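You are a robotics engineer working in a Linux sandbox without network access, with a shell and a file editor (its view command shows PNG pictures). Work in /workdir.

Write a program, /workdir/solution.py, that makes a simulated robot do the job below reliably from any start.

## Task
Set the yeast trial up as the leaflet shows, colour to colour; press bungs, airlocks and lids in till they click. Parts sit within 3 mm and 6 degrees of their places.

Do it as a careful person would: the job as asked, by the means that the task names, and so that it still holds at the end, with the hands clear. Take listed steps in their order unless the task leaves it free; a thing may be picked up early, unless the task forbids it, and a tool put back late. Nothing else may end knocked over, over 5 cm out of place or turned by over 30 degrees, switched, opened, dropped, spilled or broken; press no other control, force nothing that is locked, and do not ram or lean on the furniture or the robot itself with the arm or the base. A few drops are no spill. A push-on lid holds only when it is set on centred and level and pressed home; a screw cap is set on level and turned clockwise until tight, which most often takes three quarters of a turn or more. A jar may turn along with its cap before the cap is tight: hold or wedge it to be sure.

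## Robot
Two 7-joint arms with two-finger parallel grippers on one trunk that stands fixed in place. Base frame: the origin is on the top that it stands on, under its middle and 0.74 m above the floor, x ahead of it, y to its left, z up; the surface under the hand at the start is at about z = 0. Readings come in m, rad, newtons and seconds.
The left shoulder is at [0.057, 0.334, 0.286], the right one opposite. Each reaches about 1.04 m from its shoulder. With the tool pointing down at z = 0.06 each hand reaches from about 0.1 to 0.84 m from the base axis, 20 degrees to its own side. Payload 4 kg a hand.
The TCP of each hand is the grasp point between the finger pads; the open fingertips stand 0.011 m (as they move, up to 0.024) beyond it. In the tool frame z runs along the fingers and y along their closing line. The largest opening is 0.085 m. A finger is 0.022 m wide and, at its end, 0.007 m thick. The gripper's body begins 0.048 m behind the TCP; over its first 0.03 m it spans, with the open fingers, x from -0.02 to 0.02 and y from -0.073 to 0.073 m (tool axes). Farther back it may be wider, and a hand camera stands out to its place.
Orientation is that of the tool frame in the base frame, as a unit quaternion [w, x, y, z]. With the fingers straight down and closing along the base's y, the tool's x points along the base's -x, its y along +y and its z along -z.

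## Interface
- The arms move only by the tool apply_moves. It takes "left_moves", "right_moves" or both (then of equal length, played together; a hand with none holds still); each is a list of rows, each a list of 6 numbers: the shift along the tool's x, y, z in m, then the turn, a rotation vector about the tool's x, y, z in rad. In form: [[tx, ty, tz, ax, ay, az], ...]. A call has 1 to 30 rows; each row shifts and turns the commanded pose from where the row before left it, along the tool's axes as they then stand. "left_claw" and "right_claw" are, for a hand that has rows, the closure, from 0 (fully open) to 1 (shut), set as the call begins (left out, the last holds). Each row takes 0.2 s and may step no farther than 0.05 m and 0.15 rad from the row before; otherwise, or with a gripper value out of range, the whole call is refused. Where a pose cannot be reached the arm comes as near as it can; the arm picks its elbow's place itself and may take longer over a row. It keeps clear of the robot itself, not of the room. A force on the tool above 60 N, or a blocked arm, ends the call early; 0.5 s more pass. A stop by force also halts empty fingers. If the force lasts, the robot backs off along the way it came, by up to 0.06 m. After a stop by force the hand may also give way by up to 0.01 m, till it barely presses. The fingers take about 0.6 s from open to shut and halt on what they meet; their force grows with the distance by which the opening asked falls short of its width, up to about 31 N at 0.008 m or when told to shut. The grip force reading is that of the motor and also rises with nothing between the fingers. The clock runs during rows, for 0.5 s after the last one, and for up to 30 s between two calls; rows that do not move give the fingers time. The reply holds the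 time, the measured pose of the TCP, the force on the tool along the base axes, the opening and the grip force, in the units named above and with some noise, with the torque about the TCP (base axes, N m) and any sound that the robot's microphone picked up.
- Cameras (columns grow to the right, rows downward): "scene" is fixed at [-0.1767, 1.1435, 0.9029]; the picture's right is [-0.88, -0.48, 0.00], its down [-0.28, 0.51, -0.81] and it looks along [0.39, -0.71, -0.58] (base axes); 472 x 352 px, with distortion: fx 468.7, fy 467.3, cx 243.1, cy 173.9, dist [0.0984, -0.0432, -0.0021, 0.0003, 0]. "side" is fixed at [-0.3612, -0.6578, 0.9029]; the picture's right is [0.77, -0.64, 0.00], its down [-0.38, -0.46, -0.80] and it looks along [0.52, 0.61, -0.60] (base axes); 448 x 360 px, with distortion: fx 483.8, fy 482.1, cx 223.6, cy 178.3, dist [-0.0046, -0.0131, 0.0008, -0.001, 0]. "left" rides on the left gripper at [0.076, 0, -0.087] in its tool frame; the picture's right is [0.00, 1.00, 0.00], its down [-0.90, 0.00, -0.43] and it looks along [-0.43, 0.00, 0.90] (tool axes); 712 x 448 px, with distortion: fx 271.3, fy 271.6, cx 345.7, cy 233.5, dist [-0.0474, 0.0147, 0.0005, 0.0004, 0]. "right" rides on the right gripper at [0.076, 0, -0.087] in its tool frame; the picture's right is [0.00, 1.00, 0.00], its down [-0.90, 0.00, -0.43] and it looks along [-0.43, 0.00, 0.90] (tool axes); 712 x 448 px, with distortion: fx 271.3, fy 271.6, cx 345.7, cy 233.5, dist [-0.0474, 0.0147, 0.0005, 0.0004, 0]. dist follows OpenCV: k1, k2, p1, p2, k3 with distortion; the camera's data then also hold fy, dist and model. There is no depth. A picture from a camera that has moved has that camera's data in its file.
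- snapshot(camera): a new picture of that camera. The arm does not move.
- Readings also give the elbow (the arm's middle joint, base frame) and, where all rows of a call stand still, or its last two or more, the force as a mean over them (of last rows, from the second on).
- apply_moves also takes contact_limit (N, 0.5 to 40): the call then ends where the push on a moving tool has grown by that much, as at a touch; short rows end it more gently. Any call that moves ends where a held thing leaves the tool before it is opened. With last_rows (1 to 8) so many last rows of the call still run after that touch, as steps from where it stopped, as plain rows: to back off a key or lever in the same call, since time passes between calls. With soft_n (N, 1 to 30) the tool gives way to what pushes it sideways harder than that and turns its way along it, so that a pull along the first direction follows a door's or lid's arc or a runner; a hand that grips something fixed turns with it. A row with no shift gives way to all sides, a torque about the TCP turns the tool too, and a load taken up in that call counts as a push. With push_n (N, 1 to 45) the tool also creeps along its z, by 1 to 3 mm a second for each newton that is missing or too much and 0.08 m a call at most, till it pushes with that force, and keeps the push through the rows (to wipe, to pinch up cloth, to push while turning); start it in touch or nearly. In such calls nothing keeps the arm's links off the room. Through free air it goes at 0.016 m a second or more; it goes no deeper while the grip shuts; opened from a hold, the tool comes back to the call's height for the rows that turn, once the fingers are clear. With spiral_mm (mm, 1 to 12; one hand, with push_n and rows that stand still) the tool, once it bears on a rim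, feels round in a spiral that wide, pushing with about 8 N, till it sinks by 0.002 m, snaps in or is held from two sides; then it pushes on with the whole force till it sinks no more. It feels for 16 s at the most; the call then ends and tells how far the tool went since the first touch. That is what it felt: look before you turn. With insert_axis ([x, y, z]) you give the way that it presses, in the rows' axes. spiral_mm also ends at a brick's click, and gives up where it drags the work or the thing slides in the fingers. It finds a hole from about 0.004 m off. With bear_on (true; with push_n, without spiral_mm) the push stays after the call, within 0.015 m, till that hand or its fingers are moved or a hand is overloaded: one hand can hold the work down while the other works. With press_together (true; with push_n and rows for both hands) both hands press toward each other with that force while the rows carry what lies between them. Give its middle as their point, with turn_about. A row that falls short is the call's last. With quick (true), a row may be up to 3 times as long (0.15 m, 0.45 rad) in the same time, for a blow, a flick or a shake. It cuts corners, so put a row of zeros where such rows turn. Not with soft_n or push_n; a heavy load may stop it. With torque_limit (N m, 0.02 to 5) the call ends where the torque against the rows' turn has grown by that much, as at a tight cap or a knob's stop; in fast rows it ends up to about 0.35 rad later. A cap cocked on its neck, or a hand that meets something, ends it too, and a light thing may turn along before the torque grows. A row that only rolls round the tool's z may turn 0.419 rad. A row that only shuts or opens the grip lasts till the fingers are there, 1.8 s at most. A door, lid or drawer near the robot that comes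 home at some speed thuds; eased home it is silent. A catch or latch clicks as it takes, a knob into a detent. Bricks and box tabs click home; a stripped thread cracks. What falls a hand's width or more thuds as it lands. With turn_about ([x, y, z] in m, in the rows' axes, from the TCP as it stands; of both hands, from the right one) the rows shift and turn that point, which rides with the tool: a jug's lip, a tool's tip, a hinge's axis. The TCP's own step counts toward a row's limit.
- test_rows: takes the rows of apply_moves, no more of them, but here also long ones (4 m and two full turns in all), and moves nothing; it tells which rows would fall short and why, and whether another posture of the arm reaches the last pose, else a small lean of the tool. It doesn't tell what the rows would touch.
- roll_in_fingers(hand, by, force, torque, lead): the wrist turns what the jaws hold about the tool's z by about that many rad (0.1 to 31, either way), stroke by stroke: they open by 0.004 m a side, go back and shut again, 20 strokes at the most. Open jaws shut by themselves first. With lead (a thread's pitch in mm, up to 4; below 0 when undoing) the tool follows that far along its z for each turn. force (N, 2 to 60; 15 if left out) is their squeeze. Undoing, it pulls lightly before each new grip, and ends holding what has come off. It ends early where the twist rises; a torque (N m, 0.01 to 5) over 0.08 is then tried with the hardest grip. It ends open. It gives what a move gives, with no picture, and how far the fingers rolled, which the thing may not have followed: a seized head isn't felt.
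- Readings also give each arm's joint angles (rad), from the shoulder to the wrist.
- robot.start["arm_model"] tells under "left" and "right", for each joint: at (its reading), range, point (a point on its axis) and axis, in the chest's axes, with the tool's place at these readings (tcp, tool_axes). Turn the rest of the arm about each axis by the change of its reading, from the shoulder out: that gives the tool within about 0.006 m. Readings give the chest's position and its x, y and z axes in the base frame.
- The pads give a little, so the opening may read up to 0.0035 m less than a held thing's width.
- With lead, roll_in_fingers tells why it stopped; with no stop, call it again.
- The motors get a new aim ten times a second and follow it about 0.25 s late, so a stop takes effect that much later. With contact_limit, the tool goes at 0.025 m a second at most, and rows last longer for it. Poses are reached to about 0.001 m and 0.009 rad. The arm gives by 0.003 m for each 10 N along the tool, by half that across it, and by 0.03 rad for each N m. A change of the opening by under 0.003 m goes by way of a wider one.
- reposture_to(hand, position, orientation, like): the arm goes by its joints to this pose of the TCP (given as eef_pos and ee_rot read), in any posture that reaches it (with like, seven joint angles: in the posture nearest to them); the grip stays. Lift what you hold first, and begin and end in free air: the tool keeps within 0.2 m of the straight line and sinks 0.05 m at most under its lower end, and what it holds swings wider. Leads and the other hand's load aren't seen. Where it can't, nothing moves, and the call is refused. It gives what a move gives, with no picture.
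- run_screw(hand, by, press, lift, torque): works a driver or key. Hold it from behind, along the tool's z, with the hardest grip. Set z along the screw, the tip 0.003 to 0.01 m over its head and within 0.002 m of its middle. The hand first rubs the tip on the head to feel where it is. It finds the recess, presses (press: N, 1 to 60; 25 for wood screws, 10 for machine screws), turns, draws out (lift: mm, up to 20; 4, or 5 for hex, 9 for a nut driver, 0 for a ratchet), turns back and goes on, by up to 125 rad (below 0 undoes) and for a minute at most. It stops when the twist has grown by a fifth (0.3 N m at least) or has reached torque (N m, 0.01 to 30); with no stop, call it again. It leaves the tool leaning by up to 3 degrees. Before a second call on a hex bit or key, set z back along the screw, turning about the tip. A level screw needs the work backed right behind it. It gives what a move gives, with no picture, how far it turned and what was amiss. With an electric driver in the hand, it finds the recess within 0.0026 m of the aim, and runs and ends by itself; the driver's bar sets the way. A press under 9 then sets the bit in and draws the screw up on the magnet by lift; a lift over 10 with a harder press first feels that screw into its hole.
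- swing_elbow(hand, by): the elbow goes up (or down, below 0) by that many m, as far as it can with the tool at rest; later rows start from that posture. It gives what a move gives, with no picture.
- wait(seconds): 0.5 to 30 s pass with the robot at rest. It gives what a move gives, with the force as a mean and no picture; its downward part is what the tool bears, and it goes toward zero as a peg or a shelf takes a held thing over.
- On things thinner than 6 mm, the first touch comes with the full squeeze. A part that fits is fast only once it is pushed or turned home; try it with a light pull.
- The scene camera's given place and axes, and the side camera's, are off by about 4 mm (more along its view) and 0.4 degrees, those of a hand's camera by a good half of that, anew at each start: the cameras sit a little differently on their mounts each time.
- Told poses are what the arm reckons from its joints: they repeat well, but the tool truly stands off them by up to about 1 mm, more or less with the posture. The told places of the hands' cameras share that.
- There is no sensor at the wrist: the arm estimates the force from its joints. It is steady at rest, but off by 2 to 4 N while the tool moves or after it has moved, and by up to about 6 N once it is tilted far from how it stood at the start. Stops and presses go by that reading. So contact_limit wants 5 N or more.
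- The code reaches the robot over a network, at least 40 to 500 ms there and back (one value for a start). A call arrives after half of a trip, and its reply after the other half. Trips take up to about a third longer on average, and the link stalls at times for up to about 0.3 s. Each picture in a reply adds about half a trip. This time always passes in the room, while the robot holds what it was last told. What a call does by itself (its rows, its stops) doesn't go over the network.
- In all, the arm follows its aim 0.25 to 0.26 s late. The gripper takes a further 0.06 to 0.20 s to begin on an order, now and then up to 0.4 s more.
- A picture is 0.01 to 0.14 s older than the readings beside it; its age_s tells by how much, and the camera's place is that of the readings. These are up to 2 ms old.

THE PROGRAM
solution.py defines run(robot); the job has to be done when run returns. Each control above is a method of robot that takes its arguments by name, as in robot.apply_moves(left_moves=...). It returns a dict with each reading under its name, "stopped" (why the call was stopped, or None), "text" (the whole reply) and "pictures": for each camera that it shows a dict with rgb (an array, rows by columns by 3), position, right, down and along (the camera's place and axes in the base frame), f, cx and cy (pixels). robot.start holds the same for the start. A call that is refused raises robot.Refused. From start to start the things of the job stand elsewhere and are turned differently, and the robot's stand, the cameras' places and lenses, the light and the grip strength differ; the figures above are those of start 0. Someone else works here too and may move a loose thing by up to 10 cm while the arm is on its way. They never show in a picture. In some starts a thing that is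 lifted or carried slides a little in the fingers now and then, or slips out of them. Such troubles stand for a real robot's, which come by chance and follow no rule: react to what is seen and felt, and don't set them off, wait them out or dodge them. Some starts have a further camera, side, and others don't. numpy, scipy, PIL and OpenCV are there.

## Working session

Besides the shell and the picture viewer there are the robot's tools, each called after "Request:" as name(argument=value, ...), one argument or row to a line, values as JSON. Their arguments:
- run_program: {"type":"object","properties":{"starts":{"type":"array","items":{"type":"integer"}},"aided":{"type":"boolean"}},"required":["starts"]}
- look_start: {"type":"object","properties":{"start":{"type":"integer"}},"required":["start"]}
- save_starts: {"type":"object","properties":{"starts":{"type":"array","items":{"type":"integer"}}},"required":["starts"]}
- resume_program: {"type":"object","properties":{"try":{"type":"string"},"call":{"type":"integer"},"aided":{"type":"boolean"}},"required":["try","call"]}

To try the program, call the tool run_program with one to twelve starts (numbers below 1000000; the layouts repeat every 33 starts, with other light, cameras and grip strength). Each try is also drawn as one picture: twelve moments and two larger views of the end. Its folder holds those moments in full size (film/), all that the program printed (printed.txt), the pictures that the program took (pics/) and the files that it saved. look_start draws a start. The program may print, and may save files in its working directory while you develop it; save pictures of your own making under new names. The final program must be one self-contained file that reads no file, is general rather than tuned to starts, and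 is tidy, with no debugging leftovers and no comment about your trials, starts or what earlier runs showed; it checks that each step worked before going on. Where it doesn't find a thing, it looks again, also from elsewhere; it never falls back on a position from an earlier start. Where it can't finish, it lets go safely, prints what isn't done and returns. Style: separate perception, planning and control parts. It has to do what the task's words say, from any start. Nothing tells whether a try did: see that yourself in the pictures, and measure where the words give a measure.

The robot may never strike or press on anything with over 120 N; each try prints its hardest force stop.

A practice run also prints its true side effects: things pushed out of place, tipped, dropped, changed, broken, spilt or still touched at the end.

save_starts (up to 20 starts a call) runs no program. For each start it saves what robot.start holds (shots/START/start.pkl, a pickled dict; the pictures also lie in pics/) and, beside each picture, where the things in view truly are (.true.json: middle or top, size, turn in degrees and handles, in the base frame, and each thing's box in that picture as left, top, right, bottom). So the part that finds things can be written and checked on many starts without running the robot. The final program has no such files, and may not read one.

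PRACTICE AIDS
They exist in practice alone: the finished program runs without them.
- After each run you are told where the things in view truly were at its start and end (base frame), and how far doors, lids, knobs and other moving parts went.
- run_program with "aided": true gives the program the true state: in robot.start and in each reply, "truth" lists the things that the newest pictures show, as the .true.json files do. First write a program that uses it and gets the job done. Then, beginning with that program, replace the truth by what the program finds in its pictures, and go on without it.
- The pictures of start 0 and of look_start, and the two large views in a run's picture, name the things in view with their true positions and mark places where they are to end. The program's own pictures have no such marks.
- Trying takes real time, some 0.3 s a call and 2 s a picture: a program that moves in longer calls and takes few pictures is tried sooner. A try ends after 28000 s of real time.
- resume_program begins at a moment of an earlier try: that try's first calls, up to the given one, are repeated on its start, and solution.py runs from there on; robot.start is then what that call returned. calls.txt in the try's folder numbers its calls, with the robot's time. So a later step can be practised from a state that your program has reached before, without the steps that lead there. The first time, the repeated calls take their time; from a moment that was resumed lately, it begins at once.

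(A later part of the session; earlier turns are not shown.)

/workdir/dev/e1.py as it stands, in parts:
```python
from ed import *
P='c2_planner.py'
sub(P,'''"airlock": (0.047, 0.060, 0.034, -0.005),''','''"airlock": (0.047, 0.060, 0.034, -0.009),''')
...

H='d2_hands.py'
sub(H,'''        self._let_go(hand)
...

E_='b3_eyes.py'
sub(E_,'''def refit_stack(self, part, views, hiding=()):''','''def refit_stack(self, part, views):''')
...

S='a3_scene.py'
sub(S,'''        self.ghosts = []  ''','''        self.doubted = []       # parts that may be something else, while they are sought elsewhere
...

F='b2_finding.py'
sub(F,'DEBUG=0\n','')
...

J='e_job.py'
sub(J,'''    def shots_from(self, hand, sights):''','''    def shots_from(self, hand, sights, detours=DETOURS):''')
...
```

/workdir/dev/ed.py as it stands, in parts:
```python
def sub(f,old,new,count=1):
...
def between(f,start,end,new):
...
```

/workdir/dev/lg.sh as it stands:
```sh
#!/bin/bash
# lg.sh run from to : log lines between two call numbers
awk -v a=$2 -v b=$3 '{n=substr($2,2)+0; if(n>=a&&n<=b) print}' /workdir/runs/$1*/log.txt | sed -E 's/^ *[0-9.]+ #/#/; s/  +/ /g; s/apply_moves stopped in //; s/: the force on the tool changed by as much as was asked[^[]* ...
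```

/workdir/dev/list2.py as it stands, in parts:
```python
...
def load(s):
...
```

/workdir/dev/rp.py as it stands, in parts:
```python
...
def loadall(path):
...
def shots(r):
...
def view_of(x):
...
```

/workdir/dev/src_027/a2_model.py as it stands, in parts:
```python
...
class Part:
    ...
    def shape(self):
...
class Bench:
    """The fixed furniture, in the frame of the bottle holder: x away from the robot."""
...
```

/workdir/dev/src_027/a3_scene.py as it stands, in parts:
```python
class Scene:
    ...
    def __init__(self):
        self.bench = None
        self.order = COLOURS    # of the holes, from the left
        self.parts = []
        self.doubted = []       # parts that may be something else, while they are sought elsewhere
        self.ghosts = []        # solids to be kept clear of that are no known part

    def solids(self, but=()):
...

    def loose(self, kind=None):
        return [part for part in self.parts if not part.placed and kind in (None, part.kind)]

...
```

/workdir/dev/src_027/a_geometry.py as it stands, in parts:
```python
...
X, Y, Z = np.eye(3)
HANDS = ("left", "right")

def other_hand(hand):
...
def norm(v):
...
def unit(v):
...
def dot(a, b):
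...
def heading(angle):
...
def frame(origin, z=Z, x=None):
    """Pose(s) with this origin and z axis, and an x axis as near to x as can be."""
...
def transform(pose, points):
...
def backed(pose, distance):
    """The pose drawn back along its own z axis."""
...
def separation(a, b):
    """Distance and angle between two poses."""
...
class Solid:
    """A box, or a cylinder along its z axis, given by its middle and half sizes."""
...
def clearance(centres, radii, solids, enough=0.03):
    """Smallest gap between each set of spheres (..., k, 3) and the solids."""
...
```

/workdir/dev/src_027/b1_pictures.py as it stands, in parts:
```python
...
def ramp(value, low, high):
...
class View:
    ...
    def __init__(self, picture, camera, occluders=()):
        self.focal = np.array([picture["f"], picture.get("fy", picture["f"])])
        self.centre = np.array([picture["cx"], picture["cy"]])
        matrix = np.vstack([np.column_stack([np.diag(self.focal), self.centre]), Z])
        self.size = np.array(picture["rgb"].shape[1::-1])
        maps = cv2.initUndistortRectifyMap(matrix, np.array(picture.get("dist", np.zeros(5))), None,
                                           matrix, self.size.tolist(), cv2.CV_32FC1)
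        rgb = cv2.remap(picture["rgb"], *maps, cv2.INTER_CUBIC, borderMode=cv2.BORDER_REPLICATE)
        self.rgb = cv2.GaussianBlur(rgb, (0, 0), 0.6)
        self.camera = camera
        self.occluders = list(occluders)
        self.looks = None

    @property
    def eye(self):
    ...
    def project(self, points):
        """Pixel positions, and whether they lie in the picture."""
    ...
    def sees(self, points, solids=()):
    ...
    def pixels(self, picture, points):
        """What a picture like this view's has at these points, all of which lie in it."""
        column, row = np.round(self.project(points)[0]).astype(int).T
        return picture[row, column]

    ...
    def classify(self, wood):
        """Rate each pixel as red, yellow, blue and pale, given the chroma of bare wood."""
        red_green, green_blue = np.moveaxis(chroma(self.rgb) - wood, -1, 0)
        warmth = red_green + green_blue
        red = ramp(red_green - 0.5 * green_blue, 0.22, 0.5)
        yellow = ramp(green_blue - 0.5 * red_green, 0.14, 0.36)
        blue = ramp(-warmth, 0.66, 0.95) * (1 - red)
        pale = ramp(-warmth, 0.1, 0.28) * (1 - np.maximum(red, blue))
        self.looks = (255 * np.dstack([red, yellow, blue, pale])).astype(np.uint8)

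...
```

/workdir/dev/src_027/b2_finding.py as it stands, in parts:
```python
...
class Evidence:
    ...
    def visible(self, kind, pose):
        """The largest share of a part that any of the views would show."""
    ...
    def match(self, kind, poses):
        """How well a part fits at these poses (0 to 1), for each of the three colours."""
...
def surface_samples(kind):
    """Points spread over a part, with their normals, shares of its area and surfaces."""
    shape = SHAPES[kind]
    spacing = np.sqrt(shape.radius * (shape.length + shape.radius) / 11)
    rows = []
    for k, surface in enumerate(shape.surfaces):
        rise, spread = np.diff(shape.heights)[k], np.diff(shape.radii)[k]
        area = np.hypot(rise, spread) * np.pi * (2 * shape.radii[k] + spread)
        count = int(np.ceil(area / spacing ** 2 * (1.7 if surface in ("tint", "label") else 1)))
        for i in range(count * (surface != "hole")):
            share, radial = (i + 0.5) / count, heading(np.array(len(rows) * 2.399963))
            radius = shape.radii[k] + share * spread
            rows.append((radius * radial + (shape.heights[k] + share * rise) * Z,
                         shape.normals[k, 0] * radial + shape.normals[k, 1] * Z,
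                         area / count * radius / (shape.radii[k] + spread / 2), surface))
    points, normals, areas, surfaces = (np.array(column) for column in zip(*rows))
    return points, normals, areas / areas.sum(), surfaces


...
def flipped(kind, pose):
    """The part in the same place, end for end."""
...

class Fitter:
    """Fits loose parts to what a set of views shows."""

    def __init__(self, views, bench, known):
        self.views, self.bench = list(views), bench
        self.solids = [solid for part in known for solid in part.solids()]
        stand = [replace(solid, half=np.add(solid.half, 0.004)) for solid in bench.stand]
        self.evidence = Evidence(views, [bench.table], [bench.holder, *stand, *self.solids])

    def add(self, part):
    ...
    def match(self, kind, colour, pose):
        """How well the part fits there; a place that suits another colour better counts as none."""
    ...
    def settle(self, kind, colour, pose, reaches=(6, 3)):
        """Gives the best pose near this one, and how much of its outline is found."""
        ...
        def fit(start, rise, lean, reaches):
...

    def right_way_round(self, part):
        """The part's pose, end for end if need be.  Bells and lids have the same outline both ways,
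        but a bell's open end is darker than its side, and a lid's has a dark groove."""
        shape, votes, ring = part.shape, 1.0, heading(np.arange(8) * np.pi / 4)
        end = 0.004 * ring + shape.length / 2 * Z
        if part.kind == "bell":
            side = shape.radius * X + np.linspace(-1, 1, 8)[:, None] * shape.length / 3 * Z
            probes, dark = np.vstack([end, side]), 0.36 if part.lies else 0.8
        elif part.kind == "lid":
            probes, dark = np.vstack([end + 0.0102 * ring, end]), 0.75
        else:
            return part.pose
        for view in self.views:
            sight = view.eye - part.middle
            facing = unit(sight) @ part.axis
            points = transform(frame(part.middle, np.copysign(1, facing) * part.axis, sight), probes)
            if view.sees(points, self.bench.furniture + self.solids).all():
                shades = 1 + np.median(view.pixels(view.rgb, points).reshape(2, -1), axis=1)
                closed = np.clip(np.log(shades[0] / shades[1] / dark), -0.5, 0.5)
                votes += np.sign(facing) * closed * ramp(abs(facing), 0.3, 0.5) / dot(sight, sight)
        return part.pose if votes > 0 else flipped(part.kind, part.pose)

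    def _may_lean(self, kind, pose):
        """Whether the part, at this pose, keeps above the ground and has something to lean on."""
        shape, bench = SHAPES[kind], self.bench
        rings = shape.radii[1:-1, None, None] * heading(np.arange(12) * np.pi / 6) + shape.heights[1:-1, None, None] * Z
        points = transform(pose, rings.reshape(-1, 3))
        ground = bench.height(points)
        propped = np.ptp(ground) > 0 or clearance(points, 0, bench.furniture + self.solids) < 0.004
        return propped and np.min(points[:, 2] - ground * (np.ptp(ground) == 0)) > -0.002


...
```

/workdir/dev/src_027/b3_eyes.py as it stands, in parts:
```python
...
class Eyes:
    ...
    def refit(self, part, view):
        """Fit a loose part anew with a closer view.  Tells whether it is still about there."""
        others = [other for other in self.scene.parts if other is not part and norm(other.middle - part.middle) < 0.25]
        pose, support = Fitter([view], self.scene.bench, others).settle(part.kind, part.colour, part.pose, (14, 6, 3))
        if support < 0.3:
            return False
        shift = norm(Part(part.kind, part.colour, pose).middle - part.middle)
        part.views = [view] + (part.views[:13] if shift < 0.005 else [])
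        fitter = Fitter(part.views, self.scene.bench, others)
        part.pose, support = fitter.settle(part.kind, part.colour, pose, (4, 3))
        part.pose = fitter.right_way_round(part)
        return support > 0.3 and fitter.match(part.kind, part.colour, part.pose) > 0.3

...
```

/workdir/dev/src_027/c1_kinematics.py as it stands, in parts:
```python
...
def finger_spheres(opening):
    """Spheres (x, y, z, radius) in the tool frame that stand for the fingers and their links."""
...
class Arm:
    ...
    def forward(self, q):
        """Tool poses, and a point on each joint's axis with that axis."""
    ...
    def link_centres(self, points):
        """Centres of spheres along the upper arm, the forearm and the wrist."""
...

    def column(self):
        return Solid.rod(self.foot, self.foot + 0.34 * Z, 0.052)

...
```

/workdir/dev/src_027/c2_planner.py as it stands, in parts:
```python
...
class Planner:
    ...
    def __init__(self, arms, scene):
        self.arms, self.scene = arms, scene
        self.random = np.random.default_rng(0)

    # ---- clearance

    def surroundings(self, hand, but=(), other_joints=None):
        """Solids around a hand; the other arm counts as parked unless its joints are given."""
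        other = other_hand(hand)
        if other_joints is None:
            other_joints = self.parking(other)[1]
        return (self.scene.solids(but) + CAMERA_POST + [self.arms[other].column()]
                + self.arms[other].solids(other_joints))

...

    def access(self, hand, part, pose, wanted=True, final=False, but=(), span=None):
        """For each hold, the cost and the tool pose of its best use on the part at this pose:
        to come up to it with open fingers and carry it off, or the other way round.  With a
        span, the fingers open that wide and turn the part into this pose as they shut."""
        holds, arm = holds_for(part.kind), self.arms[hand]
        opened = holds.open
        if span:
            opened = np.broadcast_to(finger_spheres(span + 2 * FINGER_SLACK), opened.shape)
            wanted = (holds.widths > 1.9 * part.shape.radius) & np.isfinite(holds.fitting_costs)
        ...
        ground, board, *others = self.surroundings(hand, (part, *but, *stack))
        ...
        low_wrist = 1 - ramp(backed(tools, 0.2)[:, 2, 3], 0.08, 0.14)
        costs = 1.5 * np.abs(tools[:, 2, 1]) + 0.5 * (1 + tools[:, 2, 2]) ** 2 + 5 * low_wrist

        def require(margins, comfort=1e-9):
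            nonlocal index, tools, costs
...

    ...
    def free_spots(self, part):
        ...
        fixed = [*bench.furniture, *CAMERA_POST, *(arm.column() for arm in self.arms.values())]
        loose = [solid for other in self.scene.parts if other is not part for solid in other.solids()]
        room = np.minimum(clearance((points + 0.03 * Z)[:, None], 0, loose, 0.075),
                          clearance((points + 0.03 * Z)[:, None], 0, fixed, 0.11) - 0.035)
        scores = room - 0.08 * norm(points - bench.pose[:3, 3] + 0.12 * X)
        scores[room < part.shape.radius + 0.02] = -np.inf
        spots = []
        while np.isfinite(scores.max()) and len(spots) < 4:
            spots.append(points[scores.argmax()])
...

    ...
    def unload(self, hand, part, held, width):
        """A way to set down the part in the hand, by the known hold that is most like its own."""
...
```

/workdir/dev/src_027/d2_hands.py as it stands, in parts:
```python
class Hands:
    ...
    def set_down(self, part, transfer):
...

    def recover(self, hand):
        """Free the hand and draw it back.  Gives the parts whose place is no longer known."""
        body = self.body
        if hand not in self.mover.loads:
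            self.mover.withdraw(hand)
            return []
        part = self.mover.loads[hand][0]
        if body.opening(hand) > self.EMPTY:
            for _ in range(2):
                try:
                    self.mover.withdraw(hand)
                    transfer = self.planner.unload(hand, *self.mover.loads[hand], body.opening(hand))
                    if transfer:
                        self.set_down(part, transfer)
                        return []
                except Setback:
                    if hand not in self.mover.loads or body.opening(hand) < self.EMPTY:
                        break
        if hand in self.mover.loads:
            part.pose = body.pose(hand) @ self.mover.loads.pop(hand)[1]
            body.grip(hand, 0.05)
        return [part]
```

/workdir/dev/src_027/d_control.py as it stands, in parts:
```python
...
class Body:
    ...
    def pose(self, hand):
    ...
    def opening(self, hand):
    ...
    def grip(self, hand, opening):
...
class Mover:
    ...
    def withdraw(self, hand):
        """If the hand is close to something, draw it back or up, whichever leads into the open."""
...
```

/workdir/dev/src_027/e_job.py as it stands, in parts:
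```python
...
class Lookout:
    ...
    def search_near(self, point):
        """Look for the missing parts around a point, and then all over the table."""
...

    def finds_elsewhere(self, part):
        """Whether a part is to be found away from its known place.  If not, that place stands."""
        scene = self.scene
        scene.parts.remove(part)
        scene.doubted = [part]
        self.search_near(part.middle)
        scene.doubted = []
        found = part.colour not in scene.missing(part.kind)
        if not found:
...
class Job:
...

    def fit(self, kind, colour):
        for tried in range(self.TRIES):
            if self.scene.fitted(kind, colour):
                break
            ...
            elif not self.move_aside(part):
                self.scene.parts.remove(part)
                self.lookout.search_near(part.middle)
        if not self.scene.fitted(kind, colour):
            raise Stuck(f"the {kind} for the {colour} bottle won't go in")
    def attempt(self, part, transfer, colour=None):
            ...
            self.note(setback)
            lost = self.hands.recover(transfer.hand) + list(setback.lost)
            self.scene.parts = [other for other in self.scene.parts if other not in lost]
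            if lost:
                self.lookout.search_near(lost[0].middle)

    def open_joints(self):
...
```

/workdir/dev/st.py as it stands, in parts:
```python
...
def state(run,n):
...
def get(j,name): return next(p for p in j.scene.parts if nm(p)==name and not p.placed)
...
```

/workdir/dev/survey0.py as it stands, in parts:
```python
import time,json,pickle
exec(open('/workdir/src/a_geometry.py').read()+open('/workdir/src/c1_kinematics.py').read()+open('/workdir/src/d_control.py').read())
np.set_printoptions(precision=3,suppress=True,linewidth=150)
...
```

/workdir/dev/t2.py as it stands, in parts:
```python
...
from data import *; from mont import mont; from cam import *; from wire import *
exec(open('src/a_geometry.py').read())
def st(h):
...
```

```bash
cd /workdir/dev; W=170 ./lg.sh 027_start120 525 600; echo; W=170 ./lg.sh 027_start104 410 440; cat v2.py
```

```text
#527 heard: snap
#527 press bung True lag 2.4 F [-1,1,7] w 26.5
#529 AGAIN r-bung True
#529 == b-lid left DOWN c1.7 phi15 h28 lean35 w38/38 [108,-200.4,12.3] cpu87
#534 refit b-lid False err[1,0.6,-0.7] tilt20/20
#534 SETBACK a part has been moved ['b-lid']
#540 reposture right True
#543 reposture right True
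#545 discover 3 ['b-lid err[1.1,0.3,-0.6] tilt20/20'] MISSING []
#545 == b-lid left DOWN c1.7 phi15 h28 lean35 w38/38 [108.1,-200.7,12.4] cpu91
#549 refit b-lid False err[1.1,0.3,-0.6] tilt20/20
#549 SETBACK a part has been moved ['b-lid']
#555 reposture right True
#558 reposture right True
#560 discover 3 ['b-lid err[0.9,0.4,-0.6] tilt19/20'] MISSING []
#560 == b-lid left DOWN c1.7 phi15 h28 lean34 w38/38 [107.9,-200.6,12.4] cpu94
#564 refit b-lid False err[0.9,0.4,-0.6] tilt19/20
#564 SETBACK a part has been moved ['b-lid']
#570 reposture right True
#573 reposture right True
#575 discover 3 ['b-lid err[1,0.4,-0.5] tilt19/20'] MISSING []
#575 == b-lid left DOWN c1.7 phi15 h28 lean34 w38/38 [108,-200.6,12.5] cpu98
#579 refit b-lid True err[0.8,0.4,-0.9] tilt19/20
#581 refit b-lid True err[1,0.5,-1.1] tilt20/20
#584 grip 37.8
#586 hand b-lid s0.71 d [-0.2,0.2,-1.6] 0.0deg err[-0.2,0.1,-0.2] tilt20/20
#588 hand b-lid s0.68 d [-0,-0,0] 0.0deg err[-0.4,-0.2,-0.2] tilt0/3
#593 refit b-lid True err[-0.5,-0,-0.5] tilt0/0
#594 reposture left True
#597 reposture left True
#600 reposture left True

#412 steady [-0.5,-1.1,-0.4]
#412 insert --bell True off [-0.5,-1.1,-0.4] F [1,1,-1]
#416 stack --bell 1 s0.64 top [398.6,220.7,221.9] err[-0.3,-0.2,-0.1] tilt0/0
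#416 == --bell left FIT blue c0.0 phi0 h50 lean0 w20/20 [345.4,-269.9,30] cpu88
#418 refit --bell True err[-0.1,0.2,-0] tilt0/0
#420 refit --bell True err[0,0.1,-0] tilt0/0
#423 grip 0.0
#424 SETBACK the fingers missed the part ['--bell']
#429 reposture right True
#433 discover 3 ['--bell err[-0.5,-0.1,-0] tilt0/0'] MISSING []
#433 == --bell left FIT blue c0.0 phi0 h50 lean0 w20/20 [355.5,-176.1,30] cpu93
#437 refit --bell True err[-0.1,0.1,-0] tilt0/0
#439 refit --bell True err[-0.2,-0,-0] tilt0/0
# crops of all views that see a point: v2.py run x y z nmin nmax
from rp import *
R=shots(sys.argv[1]); pt=np.array([float(a) for a in sys.argv[2:5]])/1000; a,b=int(sys.argv[5]),int(sys.argv[6]); out=[]
H=int(os.environ.get('H',45)); ZM=int(os.environ.get('ZM',3)); C=int(os.environ.get('C',5)); N=int(os.environ.get('N',5))
V=[view_of(x) for x in R if a<=x['n']<=b]
V=sorted([v for v in V if v.sees(pt[None])[0]],key=lambda v:norm(v.eye-pt))[:N]
top=[];bot=[]
for v in V:
    im,M=crop(v,pt,H,ZM); cv2.putText(im,str(v.rec['n']),(5,20),0,.7,(0,255,0),2); top.append(im); bot.append(crop(v,pt,H,ZM,lookimg(v))[0])
rows=[]
for i in range(0,len(top),C):
    for L in (top,bot) if not os.environ.get('NOL') else (top,):
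        r=L[i:i+C]; rows.append(np.hstack(r+[r[0]*0]*(min(C,len(top))-len(r))))
cv2.imwrite('/workdir/dev/'+os.environ.get('O','a')+'.png',np.vstack(rows))
```

```bash
cd /workdir/dev; export OPENBLAS_NUM_THREADS=1; H=45 ZM=3 N=5 python3 v2.py 027_start120 108 -200 12 530 582; cat > t71.py <<'E'
from rp import *
R=shots('027_start120')
for x in R:
    if x['n'] in (534,549,564,579):
        v=view_of(x); b=Bench(x['bench']); P=[Part(*p) for p in x['parts']]; p=next(p for p in P if p.kind=='lid' and p.colour=='blue'); o=[q for q in P if q is not p and norm(q.middle-p.middle)<.25]
        F=Fitter([v],b,o); pose,s=F.settle('lid','blue',p.pose,(14,6,3)); print(x['n'],s,F.match('lid','blue',pose),F.evidence.visible('lid',pose),F.evidence.match('lid',pose[None]))
E
python3 t71.py
```

```text
534 0.6433901851052916 0.835686024862475 1.0 [[0.     0.     0.8357]]
549 0.6758895676062651 0.8311067155825874 1.0 [[0.     0.     0.8311]]
564 0.23136941708930342 0.717771106397944 1.0 [[0.     0.     0.7178]]
579 0.6803848711739493 0.8413424940513266 1.0 [[0.     0.     0.8413]]
```

View /workdir/dev/a.png

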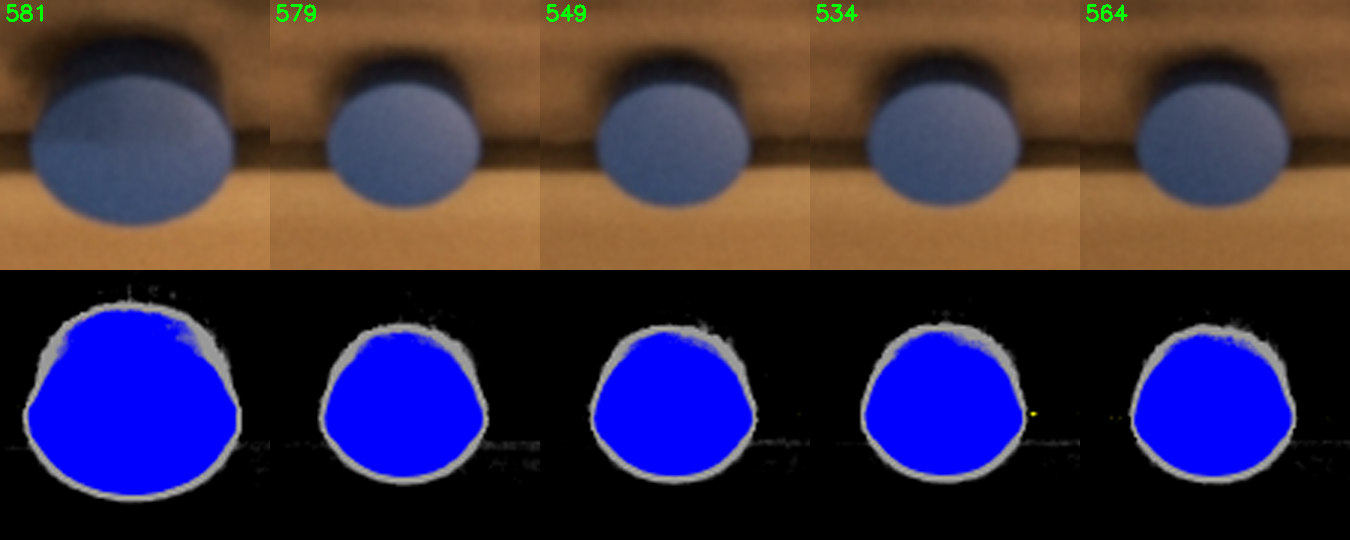

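```bash
cd /workdir/dev; export OPENBLAS_NUM_THREADS=1; cat ed.py; cat > e30.py <<'E'
from ed import *
# refit: best of narrow and wide
sub('b3_eyes.py','''        pose, support = Fitter([view], self.scene.bench, others).settle(part.kind, part.colour, part.pose, (14, 6, 3))
''','''        fitter = Fitter([view], self.scene.bench, others)
        fits = [fitter.settle(part.kind, part.colour, part.pose, reaches) for reaches in ((6, 3), (14, 6, 3))]
        pose, support = max(fits, key=lambda fit: fit[1])
''')
# which end is closed
between('b2_finding.py','    def right_way_round(self, part):','    def _may_lean(','''    def right_way_round(self, part):
        """The part's pose, end for end if need be.  Bells and lids have the same outline both ways."""
        if part.kind not in ("bell", "lid"):
            return part.pose
        totals, weights = np.zeros(2), np.full(2, 5.0)
        for view in self.views:
            sight = view.eye - part.middle
            facing = unit(sight) @ part.axis
            end = backed(frame(part.middle, np.copysign(1, facing) * part.axis, sight), -part.shape.length / 2)
            probes = transform(end, np.vstack([0.004 * DISC, part.shape.radius * X - part.shape.length / 2 * Z]))
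            if view.sees(probes, self.bench.furniture + self.solids).all():
                weight = ramp(abs(facing), 0.35, 0.55) / dot(sight, sight)
                totals[int(facing > 0)] += weight * np.clip(looks_closed(part, end, view), -0.5, 0.5)
                weights[int(facing > 0)] += weight
        foot, top = totals / weights
        return part.pose if top > foot - 0.04 else flipped(part.kind, part.pose)

''')
sub('b2_finding.py','''class Fitter:
''','''DISC = np.sqrt((np.arange(40) + 0.5) / 40)[:, None] * heading(np.arange(40) * GOLDEN_ANGLE)


def looks_closed(part, end, view):
    """Above zero if this end of a bell or lid looks closed; the end's x axis points to the camera."""
    def shades(points):
        return 1.0 + view.pixels(view.rgb, transform(end, points))
    middle = np.median(shades(0.0035 * DISC), axis=0)
    if part.kind == "lid":    # the open end has a dark groove
        return np.log(np.median(shades(0.0142 * unit(DISC))) / middle.mean() / 0.75)
    side = np.median(shades(part.shape.radius * X - np.linspace(0.006, 0.03, 9)[:, None] * Z))
    if not part.lies:    # the open end is darker than the side
        return np.log(middle.mean() / side / 0.8)
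    # Both ends of a lying bell are in shade, but the closed one is even and is tinted by the wood.
    tint = max(middle[0] - middle[2], 1) / side / max(view.wood.sum(), 0.3)
    unevenness = min(np.log(shades(0.008 * DISC + [x, y, 0]).mean(axis=1) + 5).std()
                     for x in np.linspace(-0.002, 0.002, 5) for y in (-0.001, 0, 0.001))
    return np.log(tint / 0.24) - np.log(unevenness / 0.145 + 1e-3)


class Fitter:
''')
sub('b2_finding.py','heading(np.array(len(rows) * 2.399963))','heading(np.array(len(rows) * GOLDEN_ANGLE))')
sub('a_geometry.py','''HANDS = (''','''GOLDEN_ANGLE = np.pi * (3 - np.sqrt(5))
HANDS = (''')
sub('b1_pictures.py','''        self.looks = None

''','''        self.wood = self.looks = None

''')
sub('b1_pictures.py','''        self.looks = (255 *''','''        self.wood = wood
        self.looks = (255 *''')
sub('b1_pictures.py','''        """What a picture like this view's has at these points, all of which lie in it."""
        column, row = np.round(self.project(points)[0]).astype(int).T
''','''        """What a picture like this view's has at these points."""
        column, row = np.clip(np.round(self.project(points)[0]), 0, self.size - 1).astype(int).T
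''')
E
python3 e30.py; cat > t72.py <<'E'
from rp import *
D=pickle.load(open('bells.pkl','rb'))
closed={0:1,4:1,6:-1,7:1,9:1,11:1,14:-1,17:1,18:-1,19:1,1:-1,2:1,5:-1,16:-1,3:1,8:1,10:1,12:1,13:1,15:-1,20:1}
rng=np.random.default_rng(0)
for i,sg in closed.items():
    b=D[i]; V=[view_of(x) for x in b['recs'] if x['bench'] is not None]
    if not V: continue
    bench=Bench(V[0].rec['bench']); ax=sg*b['ax']; res=[]; single=[]
    for k in range(6):
        p=Part('bell',None,frame(b['c']-.018*ax+rng.normal(size=3)*[.0008,.0008,0],ax)); q=Part('bell',None,flipped('bell',p.pose)); F=Fitter(V,bench,[])
        res.append((F.right_way_round(p) is p.pose)+(F.right_way_round(q) is not q.pose))
    for v in V:
        s=v.eye-p.middle; f=unit(s)@p.axis; end=backed(frame(p.middle,np.sign(f)*p.axis,s),-.018)
        if abs(f)>.4 and v.sees(transform(end,np.vstack([.004*DISC,.0098*X-.018*Z])),bench.furniture).all(): single.append(round(float(np.sign(f)*looks_closed(p,end,v)),1))
    print(i,res,single)
E
python3 t72.py; cat t58.py | head -30
```

```text
def sub(f,old,new,count=1):
    p='/workdir/src/'+f; s=open(p).read(); assert s.count(old)>=1,(f,old[:60]); assert count==0 or s.count(old)==count,(f,old[:60],s.count(old)); open(p,'w').write(s.replace(old,new))
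def between(f,start,end,new):
    p='/workdir/src/'+f; s=open(p).read(); assert s.count(start)==1,(f,start,s.count(start)); a=s.index(start); b=s.index(end,a+1) if end else len(s); open(p,'w').write(s[:a]+new+s[b:])
0 [2, 2, 2, 2, 2, 2] [1.2, 1.3, 1.5, 0.4]
4 [2, 2, 2, 2, 2, 2] [0.9, 1.6, 1.2, 0.4, 0.5, 0.7, 0.6]
6 [2, 2, 2, 2, 2, 2] [1.8, 2.0, 0.3]
7 [2, 2, 2, 2, 2, 2] [0.2]
9 [2, 2, 2, 2, 2, 2] [0.1, 2.2, 1.1]
11 [2, 2, 2, 2, 2, 2] [0.5, 0.7, 1.2, 0.2, 0.4, 0.3, 0.3, 0.2, 0.1, 0.5, 0.2, 0.4]
14 [2, 2, 2, 2, 2, 2] [0.7, 0.3, 0.5]
17 [2, 2, 2, 2, 2, 2] [2.1, 1.7, 2.0, 1.9, 2.2, 2.0, 1.8, 2.0, 1.9, 1.1]
18 [2, 2, 2, 2, 2, 2] [0.1, -0.3, 0.7, 0.8, 0.7, -0.0, 0.5, 0.8, -0.1, 0.8, 0.7, 0.4, 1.1, 0.6, 0.2, 1.2]
19 [2, 2, 2, 2, 2, 2] [0.2, 1.9, 1.7, 2.2]
1 [1, 1, 1, 1, 1, 1] []
2 [2, 2, 2, 2, 2, 2] [1.5, 1.9]
5 [1, 1, 1, 1, 1, 1] []
16 [2, 2, 2, 2, 2, 2] [1.8, 0.6, 1.7, 1.7]
3 [2, 2, 2, 2, 2, 2] [1.7]
8 [2, 2, 2, 2, 2, 2] [0.7, 1.9]
10 [2, 2, 2, 2, 2, 2] [0.6, 1.9]
12 [2, 2, 2, 2, 2, 2] [0.7, 0.9]
13 [2, 2, 2, 2, 2, 2] [1.0, 1.4, 1.0]
15 [2, 2, 2, 2, 2, 2] [0.6, 1.5, 1.2]
20 [2, 2, 2, 2, 2, 2] [0.9, 0.8, 1.7, 0.6, 0.6, 0.7, 0.6]
from rp import *
import collections
S=collections.Counter()
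for r in sorted(glob.glob('/workdir/runs/02[56]*')):
    for x in shots(r.split('/')[-1]):
        if x['load'] or x['bench'] is None: continue
        v=None; eye=(x['tool']@x['mount'])[:3,3]; PP=[Part(*p) for p in x['parts']]
        for p in PP:
            if p.kind!='lid' or p.placed or norm(eye-p.middle)>.5: continue
            T=[t for t in x['truth'] or [] if kind_of(t['name'])=='lid' and colour_of(t['name'])==p.colour and norm(p.middle-t['centre'])<.004]
            if not T or p.lies: continue
            v=v or view_of(x); F=Fitter([v],Bench(x['bench']),[q for q in PP if q is not p and norm(q.middle-p.middle)<.15])
            fl=F.right_way_round(p) is not p.pose; wrong=(T[0]['tilt']>90)!=(p.axis[2]<0)
            S[wrong,fl]+=1
            if fl and not wrong: print(r[-7:],x['n'],p.colour,round(norm(eye-p.middle),2),p.axis.round(2))
print(S)
```

```bash
cd /workdir/dev; export OPENBLAS_NUM_THREADS=1; sed -e "s/02\[56\]/027/; s/if p.kind!='lid' or/if p.kind not in('lid','bell') or/; s/=='lid' and colour_of(t\['name'\])==p.colour/==p.kind/; s/S\[wrong,fl\]/S[p.kind,wrong,fl]/" t58.py > t73.py; (timeout 550 python3 t73.py > t73.out 2>&1 &) ; cat > e31.py <<'E'
from ed import *
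# lost parts
sub('a3_scene.py','''        self.doubted = []       # parts that may be something else, while they are sought elsewhere
''','''        self.doubted = []       # parts that may not be where they were seen, till they are found again
''')
sub('a3_scene.py','''    def loose(self, kind=None):''','''    def doubt(self, parts):
        self.doubted += [part for part in self.parts if part in parts]
        self.parts = [part for part in self.parts if part not in parts]

    def loose(self, kind=None):''')
sub('c2_planner.py','''        scores = room - 0.08 * norm(points - bench.pose[:3, 3] + 0.12 * X)
''','''        scores = room - 0.08 * norm(points - bench.pose[:3, 3] + 0.12 * X)
        for other in self.scene.doubted:
            scores[norm(points - other.middle) < 0.17] = -np.inf
''')
sub('c2_planner.py','''        loose = [solid for other in self.scene.parts if other is not part for solid in other.solids()]
        room''','''        loose = [solid for other in self.scene.parts if other is not part for solid in other.solids()]
        room''')
between('d2_hands.py','    def recover(self, hand):','# ====','''    def recover(self, hand):
        """Draw the hand back and set down what it holds."""
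        body, loads = self.body, self.mover.loads
        for _ in range(3):
            try:
                self.mover.withdraw(hand)
                if hand not in loads or body.opening(hand) < self.EMPTY:
                    break
                transfer = self.planner.unload(hand, *loads[hand], body.opening(hand))
                if transfer:
                    return self.set_down(loads[hand][0], transfer)
            except Setback as setback:
                self.scene.doubt(setback.lost)
        if hand in loads:
            part, held = loads.pop(hand)
            part.pose = body.pose(hand) @ held
            self.scene.doubt([part])
            body.grip(hand, max(0.05, body.opening(hand) + 0.012))


''')
sub('e_job.py','''        scene.parts.remove(part)
        scene.doubted = [part]
        self.search_near(part.middle)
        scene.doubted = []
''','''        scene.doubt([part])
        self.search_near(part.middle)
        scene.doubted.remove(part)
''')
sub('e_job.py','''    def finds_elsewhere(self, part):''','''    def find_lost(self):
        """Look anew for the parts whose place is in doubt."""
        lost, self.scene.doubted = self.scene.doubted, []
        if lost:
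            self.search_near(lost[0].middle)

    def finds_elsewhere(self, part):''')
sub('e_job.py','''                self.scene.parts.remove(part)
                self.lookout.search_near(part.middle)
''','''                self.scene.doubt([part])
                self.lookout.find_lost()
''')
sub('e_job.py','''            lost = self.hands.recover(transfer.hand) + list(setback.lost)
            self.scene.parts = [other for other in self.scene.parts if other not in lost]
            if lost:
                self.lookout.search_near(lost[0].middle)
''','''            self.planner.failures.append((transfer.hand, self.body.aim[transfer.hand]))
            self.scene.doubt(setback.lost)
            self.hands.recover(transfer.hand)
            self.lookout.find_lost()
''')
E
cat t65.py; python3 t65.py 02 2>&1 | cut -c1-220 | tail -30
```

```text
# calls that fell short
from st import *
from rp import loadall
for d in sorted(glob.glob('/workdir/runs/'+sys.argv[1]+'*')):
    j=None
    for n,name,k,r in loadall(d+'/calls.pkl'):
        L=[l for l in r['text'].splitlines() if 'out of reach' in l or 'short by' in l]
        if not L: continue
        h='left' if 'left_moves' in k or k.get('hand')=='left' else 'right'
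        j=j or state(d.split('/')[-1],min(int(f.split('state')[1][:-4]) for f in glob.glob(d+'/state*'))); pl=j.planner
        q=np.array(r[h+'_joint angles'])[None]; o=other_hand(h); S=np.vstack([HAND_SPHERES,finger_spheres(r[h+'_gripper_width'])]); T=pl.arms[h].forward(q)[0]
        g=lambda s:f"{clearance(transform(T,S[:,:3]),S[:,3],s,.1)[0]*1000:.0f}/{clearance(pl.arms[h].link_centres(pl.arms[h].forward(q)[1]),.06,s,.1)[0]*1000:.0f}"
        print(d[-8:],n,h,L[0].split('(')[-1][:75],(T[0,:3,3]*1000).round(),q[0].round(1),'own',g([pl.arms[h].column()]),'col',g([pl.arms[o].column()]),'arm',g(pl.arms[o].solids(r[o+'_joint angles'])),'post',g(CAMERA_POST))
Traceback (most recent call last):
  File "/workdir/dev/t65.py", line 6, in <module>
    for n,name,k,r in loadall(d+'/calls.pkl'):
                      ~~~~~~~^^^^^^^^^^^^^^^^
  File "/workdir/dev/rp.py", line 4, in loadall
    f=open(path,'rb'); out=[]
FileNotFoundError: [Errno 2] No such file or directory: '/workdir/runs/020_start1/calls.pkl'
```

```bash
cd /workdir/dev; export OPENBLAS_NUM_THREADS=1; for r in 026 027; do python3 t65.py $r 2>&1 | cut -c1-220 | tail -12; done; cat > t74.py <<'E'
# smallest gaps to the robot's own body at call ends that did not fall short
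from st import *
from rp import loadall
rows=[]
for d in sorted(glob.glob('/workdir/runs/02[67]*')):
    j=state(d.split('/')[-1],min(int(f.split('state')[1][:-4]) for f in glob.glob(d+'/state*'))); pl=j.planner
    for n,name,k,r in loadall(d+'/calls.pkl'):
        short='short by' in r['text']
        h='left' if 'left_moves' in k or k.get('hand')=='left' else 'right'
        q=np.array(r[h+'_joint angles'])[None]; o=other_hand(h); S=np.vstack([HAND_SPHERES,finger_spheres(r[h+'_gripper_width'])]); T=pl.arms[h].forward(q)[0]
        P=transform(T,S[:,:3]); L=pl.arms[h].link_centres(pl.arms[h].forward(q)[1])
        rows.append((d[-8:],n,short,*[round(1000*float(x[0])) for s in ([pl.arms[h].column()],[pl.arms[o].column()],CAMERA_POST) for x in (clearance(P,S[:,3],s,.1),clearance(L,.06,s,.1))]))
for c,name in ((3,'hand-own'),(5,'hand-other'),(6,'links-other'),(7,'hand-post'),(8,'links-post')):
    print(name); seen=set()
    for r in sorted(rows,key=lambda r:r[c]):
        if (r[0],r[2]) in seen: continue
        seen.add((r[0],r[2])); print('  ',r)
        if len(seen)>4: break
E
python3 t74.py; cat t73.out
```

```text
start108 502 left row 3: the arm would meet the robot's body; short by 0.015 m and 0.0 rad) [ 155. -412.   91.] [ 1.2  1.3 -0.6  0.5  0.4  1.3 -2.3] own 100/67 col 8/33 arm 25/28 post 100/100
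start108 506 left row 2: the arm would meet the robot's body; short by 0.01 m and 0.0 rad) [ 155. -410.  100.] [ 1.2  1.2 -0.6  0.5  0.4  1.3 -2.3] own 100/67 col 7/33 arm 25/28 post 100/100
start108 510 left row 3: the arm would meet the robot's body; short by 0.016 m and 0.0 rad) [ 155. -412.   89.] [ 1.2  1.2 -0.6  0.5  0.4  1.3 -2.3] own 100/67 col 8/32 arm 25/27 post 100/100
start108 514 left row 3: the arm would meet the robot's body; short by 0.018 m and 0.0 rad) [ 155. -412.   92.] [ 1.2  1.2 -0.6  0.5  0.4  1.3 -2.3] own 100/67 col 7/32 arm 25/27 post 100/100
start108 586 left row 3: the arm would meet the robot's body; short by 0.015 m and 0.0 rad) [ 153. -412.   87.] [ 1.3  1.2 -0.4  0.5  0.1  1.3 -2.2] own 100/66 col 7/31 arm 25/26 post 100/100
start108 590 left row 3: the arm would meet the robot's body; short by 0.013 m and 0.0 rad) [ 155. -413.   87.] [ 1.3  1.2 -0.4  0.5  0.2  1.3 -2.2] own 100/67 col 8/32 arm 26/27 post 100/100
start108 594 left row 3: the arm would meet the robot's body; short by 0.016 m and 0.0 rad) [ 156. -412.   88.] [ 1.3  1.2 -0.4  0.5  0.2  1.3 -2.2] own 100/66 col 8/32 arm 26/28 post 100/100
start108 600 left row 3: the arm would meet the robot's body; short by 0.013 m and 0.0 rad) [ 154. -412.   85.] [ 1.3  1.2 -0.2  0.5 -0.   1.2 -2.2] own 100/66 col 7/31 arm 25/26 post 100/100
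start108 604 left row 2: the arm would meet the robot's body; short by 0.014 m and 0.0 rad) [ 155. -409.  105.] [ 1.3  1.2 -0.2  0.5 -0.   1.3 -2.2] own 100/64 col 7/33 arm 26/29 post 100/100
hand-own
   ('start104', 25, False, 26, 63, 100, 100, 100, 100)
   ('start119', 464, False, 27, 55, 100, 100, 100, 100)
   ('_start71', 25, False, 28, 65, 100, 100, 100, 100)
   ('start108', 581, False, 28, 62, 100, 100, 100, 100)
   ('start120', 655, False, 28, 66, 100, 100, 100, 100)
hand-other
   ('start108', 506, True, 100, 67, 7, 33, 100, 100)
   ('_start94', 465, False, 100, 63, 8, 40, 100, 100)
   ('start127', 610, False, 100, 62, 9, 40, 100, 100)
   ('start120', 582, False, 100, 57, 10, 60, 95, 42)
   ('_start74', 405, False, 100, 60, 11, 41, 100, 100)
links-other
   ('start108', 346, False, 100, 55, 34, 23, 100, 100)
   ('_start75', 346, False, 100, 55, 34, 24, 100, 100)
   ('_start94', 375, False, 100, 57, 20, 25, 100, 100)
   ('start127', 499, False, 100, 59, 14, 26, 100, 100)
   ('start108', 586, True, 100, 66, 7, 31, 100, 100)
hand-post
   ('_start94', 339, False, 100, 56, 98, 67, 6, 100)
   ('start120', 452, False, 100, 57, 100, 100, 20, 38)
   ('start124', 343, False, 100, 56, 100, 100, 24, 100)
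   ('start119', 533, False, 100, 58, 79, 70, 25, 73)
   ('_start90', 343, False, 100, 57, 100, 100, 30, 100)
links-post
   ('_start87', 237, False, 100, 54, 100, 100, 52, -1)
   ('start119', 519, False, 100, 55, 58, 87, 65, 14)
   ('start120', 533, False, 100, 55, 21, 91, 100, 16)
   ('start124', 45, False, 100, 55, 78, 100, 45, 17)
   ('_start79', 70, False, 100, 61, 44, 100, 66, 21)
```

```bash
cd /workdir/dev; export OPENBLAS_NUM_THREADS=1; sed -i 's/            self.planner.failures.append((transfer.hand, self.body.aim\[transfer.hand\]))/            self.planner.failures.append(transfer)/' e31.py; cat >> e31.py <<'E'
sub('c2_planner.py','''        self.random = np.random.default_rng(0)
''','''        self.random = np.random.default_rng(0)
        self.failures = []    # the transfers that have gone wrong since a part was last fitted
''')
sub('c2_planner.py','''[self.arms[other].column()]
''','''[self.arms[other].column(0.012)]
''')
sub('c1_kinematics.py','''    def column(self):
        return Solid.rod(self.foot, self.foot + 0.34 * Z, 0.052)''','''    def column(self, margin=0.0):
        return Solid.rod(self.foot, self.foot + 0.34 * Z, 0.052 + margin)''')
sub('c2_planner.py','''+ 5 * low_wrist
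''','''+ 5 * low_wrist
        costs += 2 * np.maximum(self.failures_at(hand, tools) - 1, 0)
''')
sub('c2_planner.py','''    def access(self, hand,''','''    def failures_at(self, hand, tools):
        """How often the hand has failed at about these poses; half counts if it was turned otherwise."""
        count = np.zeros(len(tools))
        for transfer in self.failures:
            for pose in (transfer.take, transfer.leave) if transfer.hand == hand else ():
                distance, angle = separation(tools, pose)
                count += (distance < 0.05) * np.where(angle < 0.5, 1, 0.5)
        return count

    def access(self, hand,''')
sub('e_job.py','''    def fit(self, kind, colour):
''','''    def fit(self, kind, colour):
        self.planner.failures = []
''')
E
python3 e31.py; cat t73.out; cat mock.py | head -80
```

```text
from common import *
from list2 import load
exec(source())
FLIPS={9:1}
def true_pose(t,B,flip):
    k=kind_of(t['name']); a=true_axes(t)[flip]
    if k=='lid' and t['tilt']>5:
        u=max([X,-X,Y,-Y],key=lambda a:B.board.distance(np.array(t['centre'])*[1,1,0]+a*[.02,.02,0])); b=np.radians(t['tilt']); a=u*np.sin(b)+Z*np.cos(b)
    return frame(np.array(t['centre'])-a*SHAPES[k].length/2,a)
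def nm(p): return f'{(p.colour or "-")[0]}-{p.kind}'
class Refused(Exception): pass
class Mock:
    Refused=Refused
    def __init__(s,n):
        s.start=pickle.load(open(f'/workdir/shots/{n%33}/start.pkl','rb')); s.arms={h:Arm(s.start,h) for h in HANDS}
        s.q={h:np.array(s.start[h+'_joint angles']) for h in HANDS}; s.open=dict(left=.085,right=.085); s.t=0; s.n=0; s.rep=0; s.width=0; s.notes=[]
        s.aim={h:Body.pose(type('B',(),dict(readings=s.start))(),h) for h in HANDS}; s.true=Scene(); s.true.bench=Bench(frame([*holder_xy(n),0])); s.least=1
    def reply(s,text=''):
        r=dict(text=text,stopped=None,time_s=s.t); s.n+=1
        for h in HANDS:
            P=s.aim[h]; v=cv2.Rodrigues(P[:3,:3])[0].ravel()
            r.update({h+'_eef_pos':P[:3,3].copy(),h+'_ee_rot':np.append(np.cos(norm(v)/2),np.sin(norm(v)/2)*unit(v)),h+'_joint angles':s.q[h],h+'_gripper_width':s.open[h],h+'_gripper_force':30,h+'_wrist_force':np.zeros(3),h+'_moment':np.zeros(3)})
        return r
    def check(s,h,Q):
        sol=s.true.bench.room+s.true.bench.stand+CAMERA_POST+s.arms[other_hand(h)].solids(s.q[other_hand(h)])
        s.least=min(s.least,s.job.planner.gap(h,np.array(Q),HAND_SPHERES,sol).min())
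    def apply_moves(s,**k):
        h='left' if 'left_moves' in k else 'right'; Q=[]
        if h+'_claw' in k: s.open[h]=max(.085*(1-k[h+'_claw']),s.width if k[h+'_claw']>.99 else 0); s.t+=.8
        for r in k[h+'_moves']:
            D=frame(r[:3]); D[:3,:3]=rotation_matrix(np.array(r[3:])); P=s.aim[h]@D
            q,ok=s.arms[h].solve(s.q[h],P[None])
            if not ok[0] and separation(s.arms[h].forward(q)[0][0],P)[0]>.004: s.notes.append('SHORT'); break
            s.aim[h],s.q[h]=P,q[0]; Q.append(q[0]); s.t+=max(.2,norm(np.array(r[:3]))/.025*('contact_limit' in k))
        s.t+=.9
        if Q: s.check(h,Q)
        return s.reply('heard: snap' if k.get('contact_limit',0)>12 else '')
    def reposture_to(s,hand,position,orientation,like):
        s.check(hand,np.linspace(s.q[hand],like,20)); s.t+=2+np.abs(s.q[hand]-like).max()*1.5; s.rep+=1
        s.q[hand]=np.array(like); s.aim[hand]=Body.pose(type('B',(),dict(readings={hand+'_ee_rot':orientation,hand+'_eef_pos':position}))(),hand); return s.reply()
class MV:
    def __init__(s,tool): s.tool=tool; s.occluders=[]; s.eye=(tool@CAMERA_MOUNT)[:3,3]
def play(n,flip=0,edit=None):
    m=Mock(n); B=m.true.bench; T=[Part(kind_of(t['name']),colour_of(t['name']),true_pose(t,B,flip)) for t in load(n%33) if kind_of(t['name'])]
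    if edit: edit(T,B)
    G=globals(); G['find_bench']=lambda v:B; G['read_holder']=lambda *a:COLOURS
    shots=[]
    def shot(s,h): m.t+=.5; shots.append(h); return s.body.pose(h)
    def disc(s,*a): s.scene.parts+=[p for p in T if p not in s.scene.parts]
    Eyes.shot=shot; Eyes.calibrate=lambda *a:0; Eyes.view=lambda s,h,sh=None:MV(s.shot(h) if sh is None else sh); Eyes.discover=disc
    for k,f in dict(vanished=lambda *a:[],refit=lambda *a:True,in_hand=lambda s,p,v,e:(e,1),refit_stack=lambda s,p,v:len(v),refit_holder=lambda s,*a:B.pose,orient=lambda *a:0,surprises=lambda *a:[]).items(): setattr(Eyes,k,f)
    Hands._press=lambda s,h,k,c:(s.body.sounds.append('snap'),True)[1]
    class J(Job):
        def attempt(s,p,t,c=None):
            m.width=t.width; H=invert(p.pose)@t.take
            if not t.final or t.cost>2.5: m.notes.append(f"{nm(p)} {t.hand[0]} {'fit' if t.final else 'down'} c{t.cost:.1f} phi{np.degrees(np.arctan2(-H[2,0],-H[2,2])):.0f} lean{np.degrees(np.arccos(-t.take[2,2])):.0f}"+(' SKEW%.0f'%(t.span*1000))*int(t.span>t.width))
            return Job.attempt(s,p,t,c)
        def note(s,e): m.notes.append(f'SETBACK {e}')
    t0=time.process_time(); j=m.job=J(m)
    try: j.work()
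    except (Stuck,Setback) as e: m.notes.append(f'STUCK {e}')
    import io,contextlib
    with contextlib.redirect_stdout(io.StringIO()) as o: j.finish()
    print(n,f'cpu{time.process_time()-t0:.0f} t{m.t:.0f} rep{m.rep} gap{m.least*1000:.0f}','; '.join(m.notes[:14]),'' if o.getvalue().startswith('The trial') else o.getvalue()[:60],flush=True)
if __name__=='__main__':
    for n in sys.argv[1:]: play(int(n),int(os.environ.get('FLIP',0)))Traceback (most recent call last):
  File "/workdir/dev/e31.py", line 19, in <module>
    between('d2_hands.py','    def recover(self, hand):','# ====','''    def recover(self, hand):
    ~~~~~~~^^^^^^^^^^^^^^^^^^^^^^^^^^^^^^^^^^^^^^^^^^^^^^^^^^^^^^^^^^^^^^^^^^^^^^^^^^^^^^^^^^^^^^
            """Draw the hand back and set down what it holds."""
            ^^^^^^^^^^^^^^^^^^^^^^^^^^^^^^^^^^^^^^^^^^^^^^^^^^^^
    ...<17 lines>...
    
    
    ''')
    ^^^^
  File "/workdir/dev/ed.py", line 4, in between
    p='/workdir/src/'+f; s=open(p).read(); assert s.count(start)==1,(f,start,s.count(start)); a=s.index(start); b=s.index(end,a+1) if end else len(s); open(p,'w').write(s[:a]+new+s[b:])
                                                                                                                  ~~~~~~~^^^^^^^^^
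ValueError: substring not found
```

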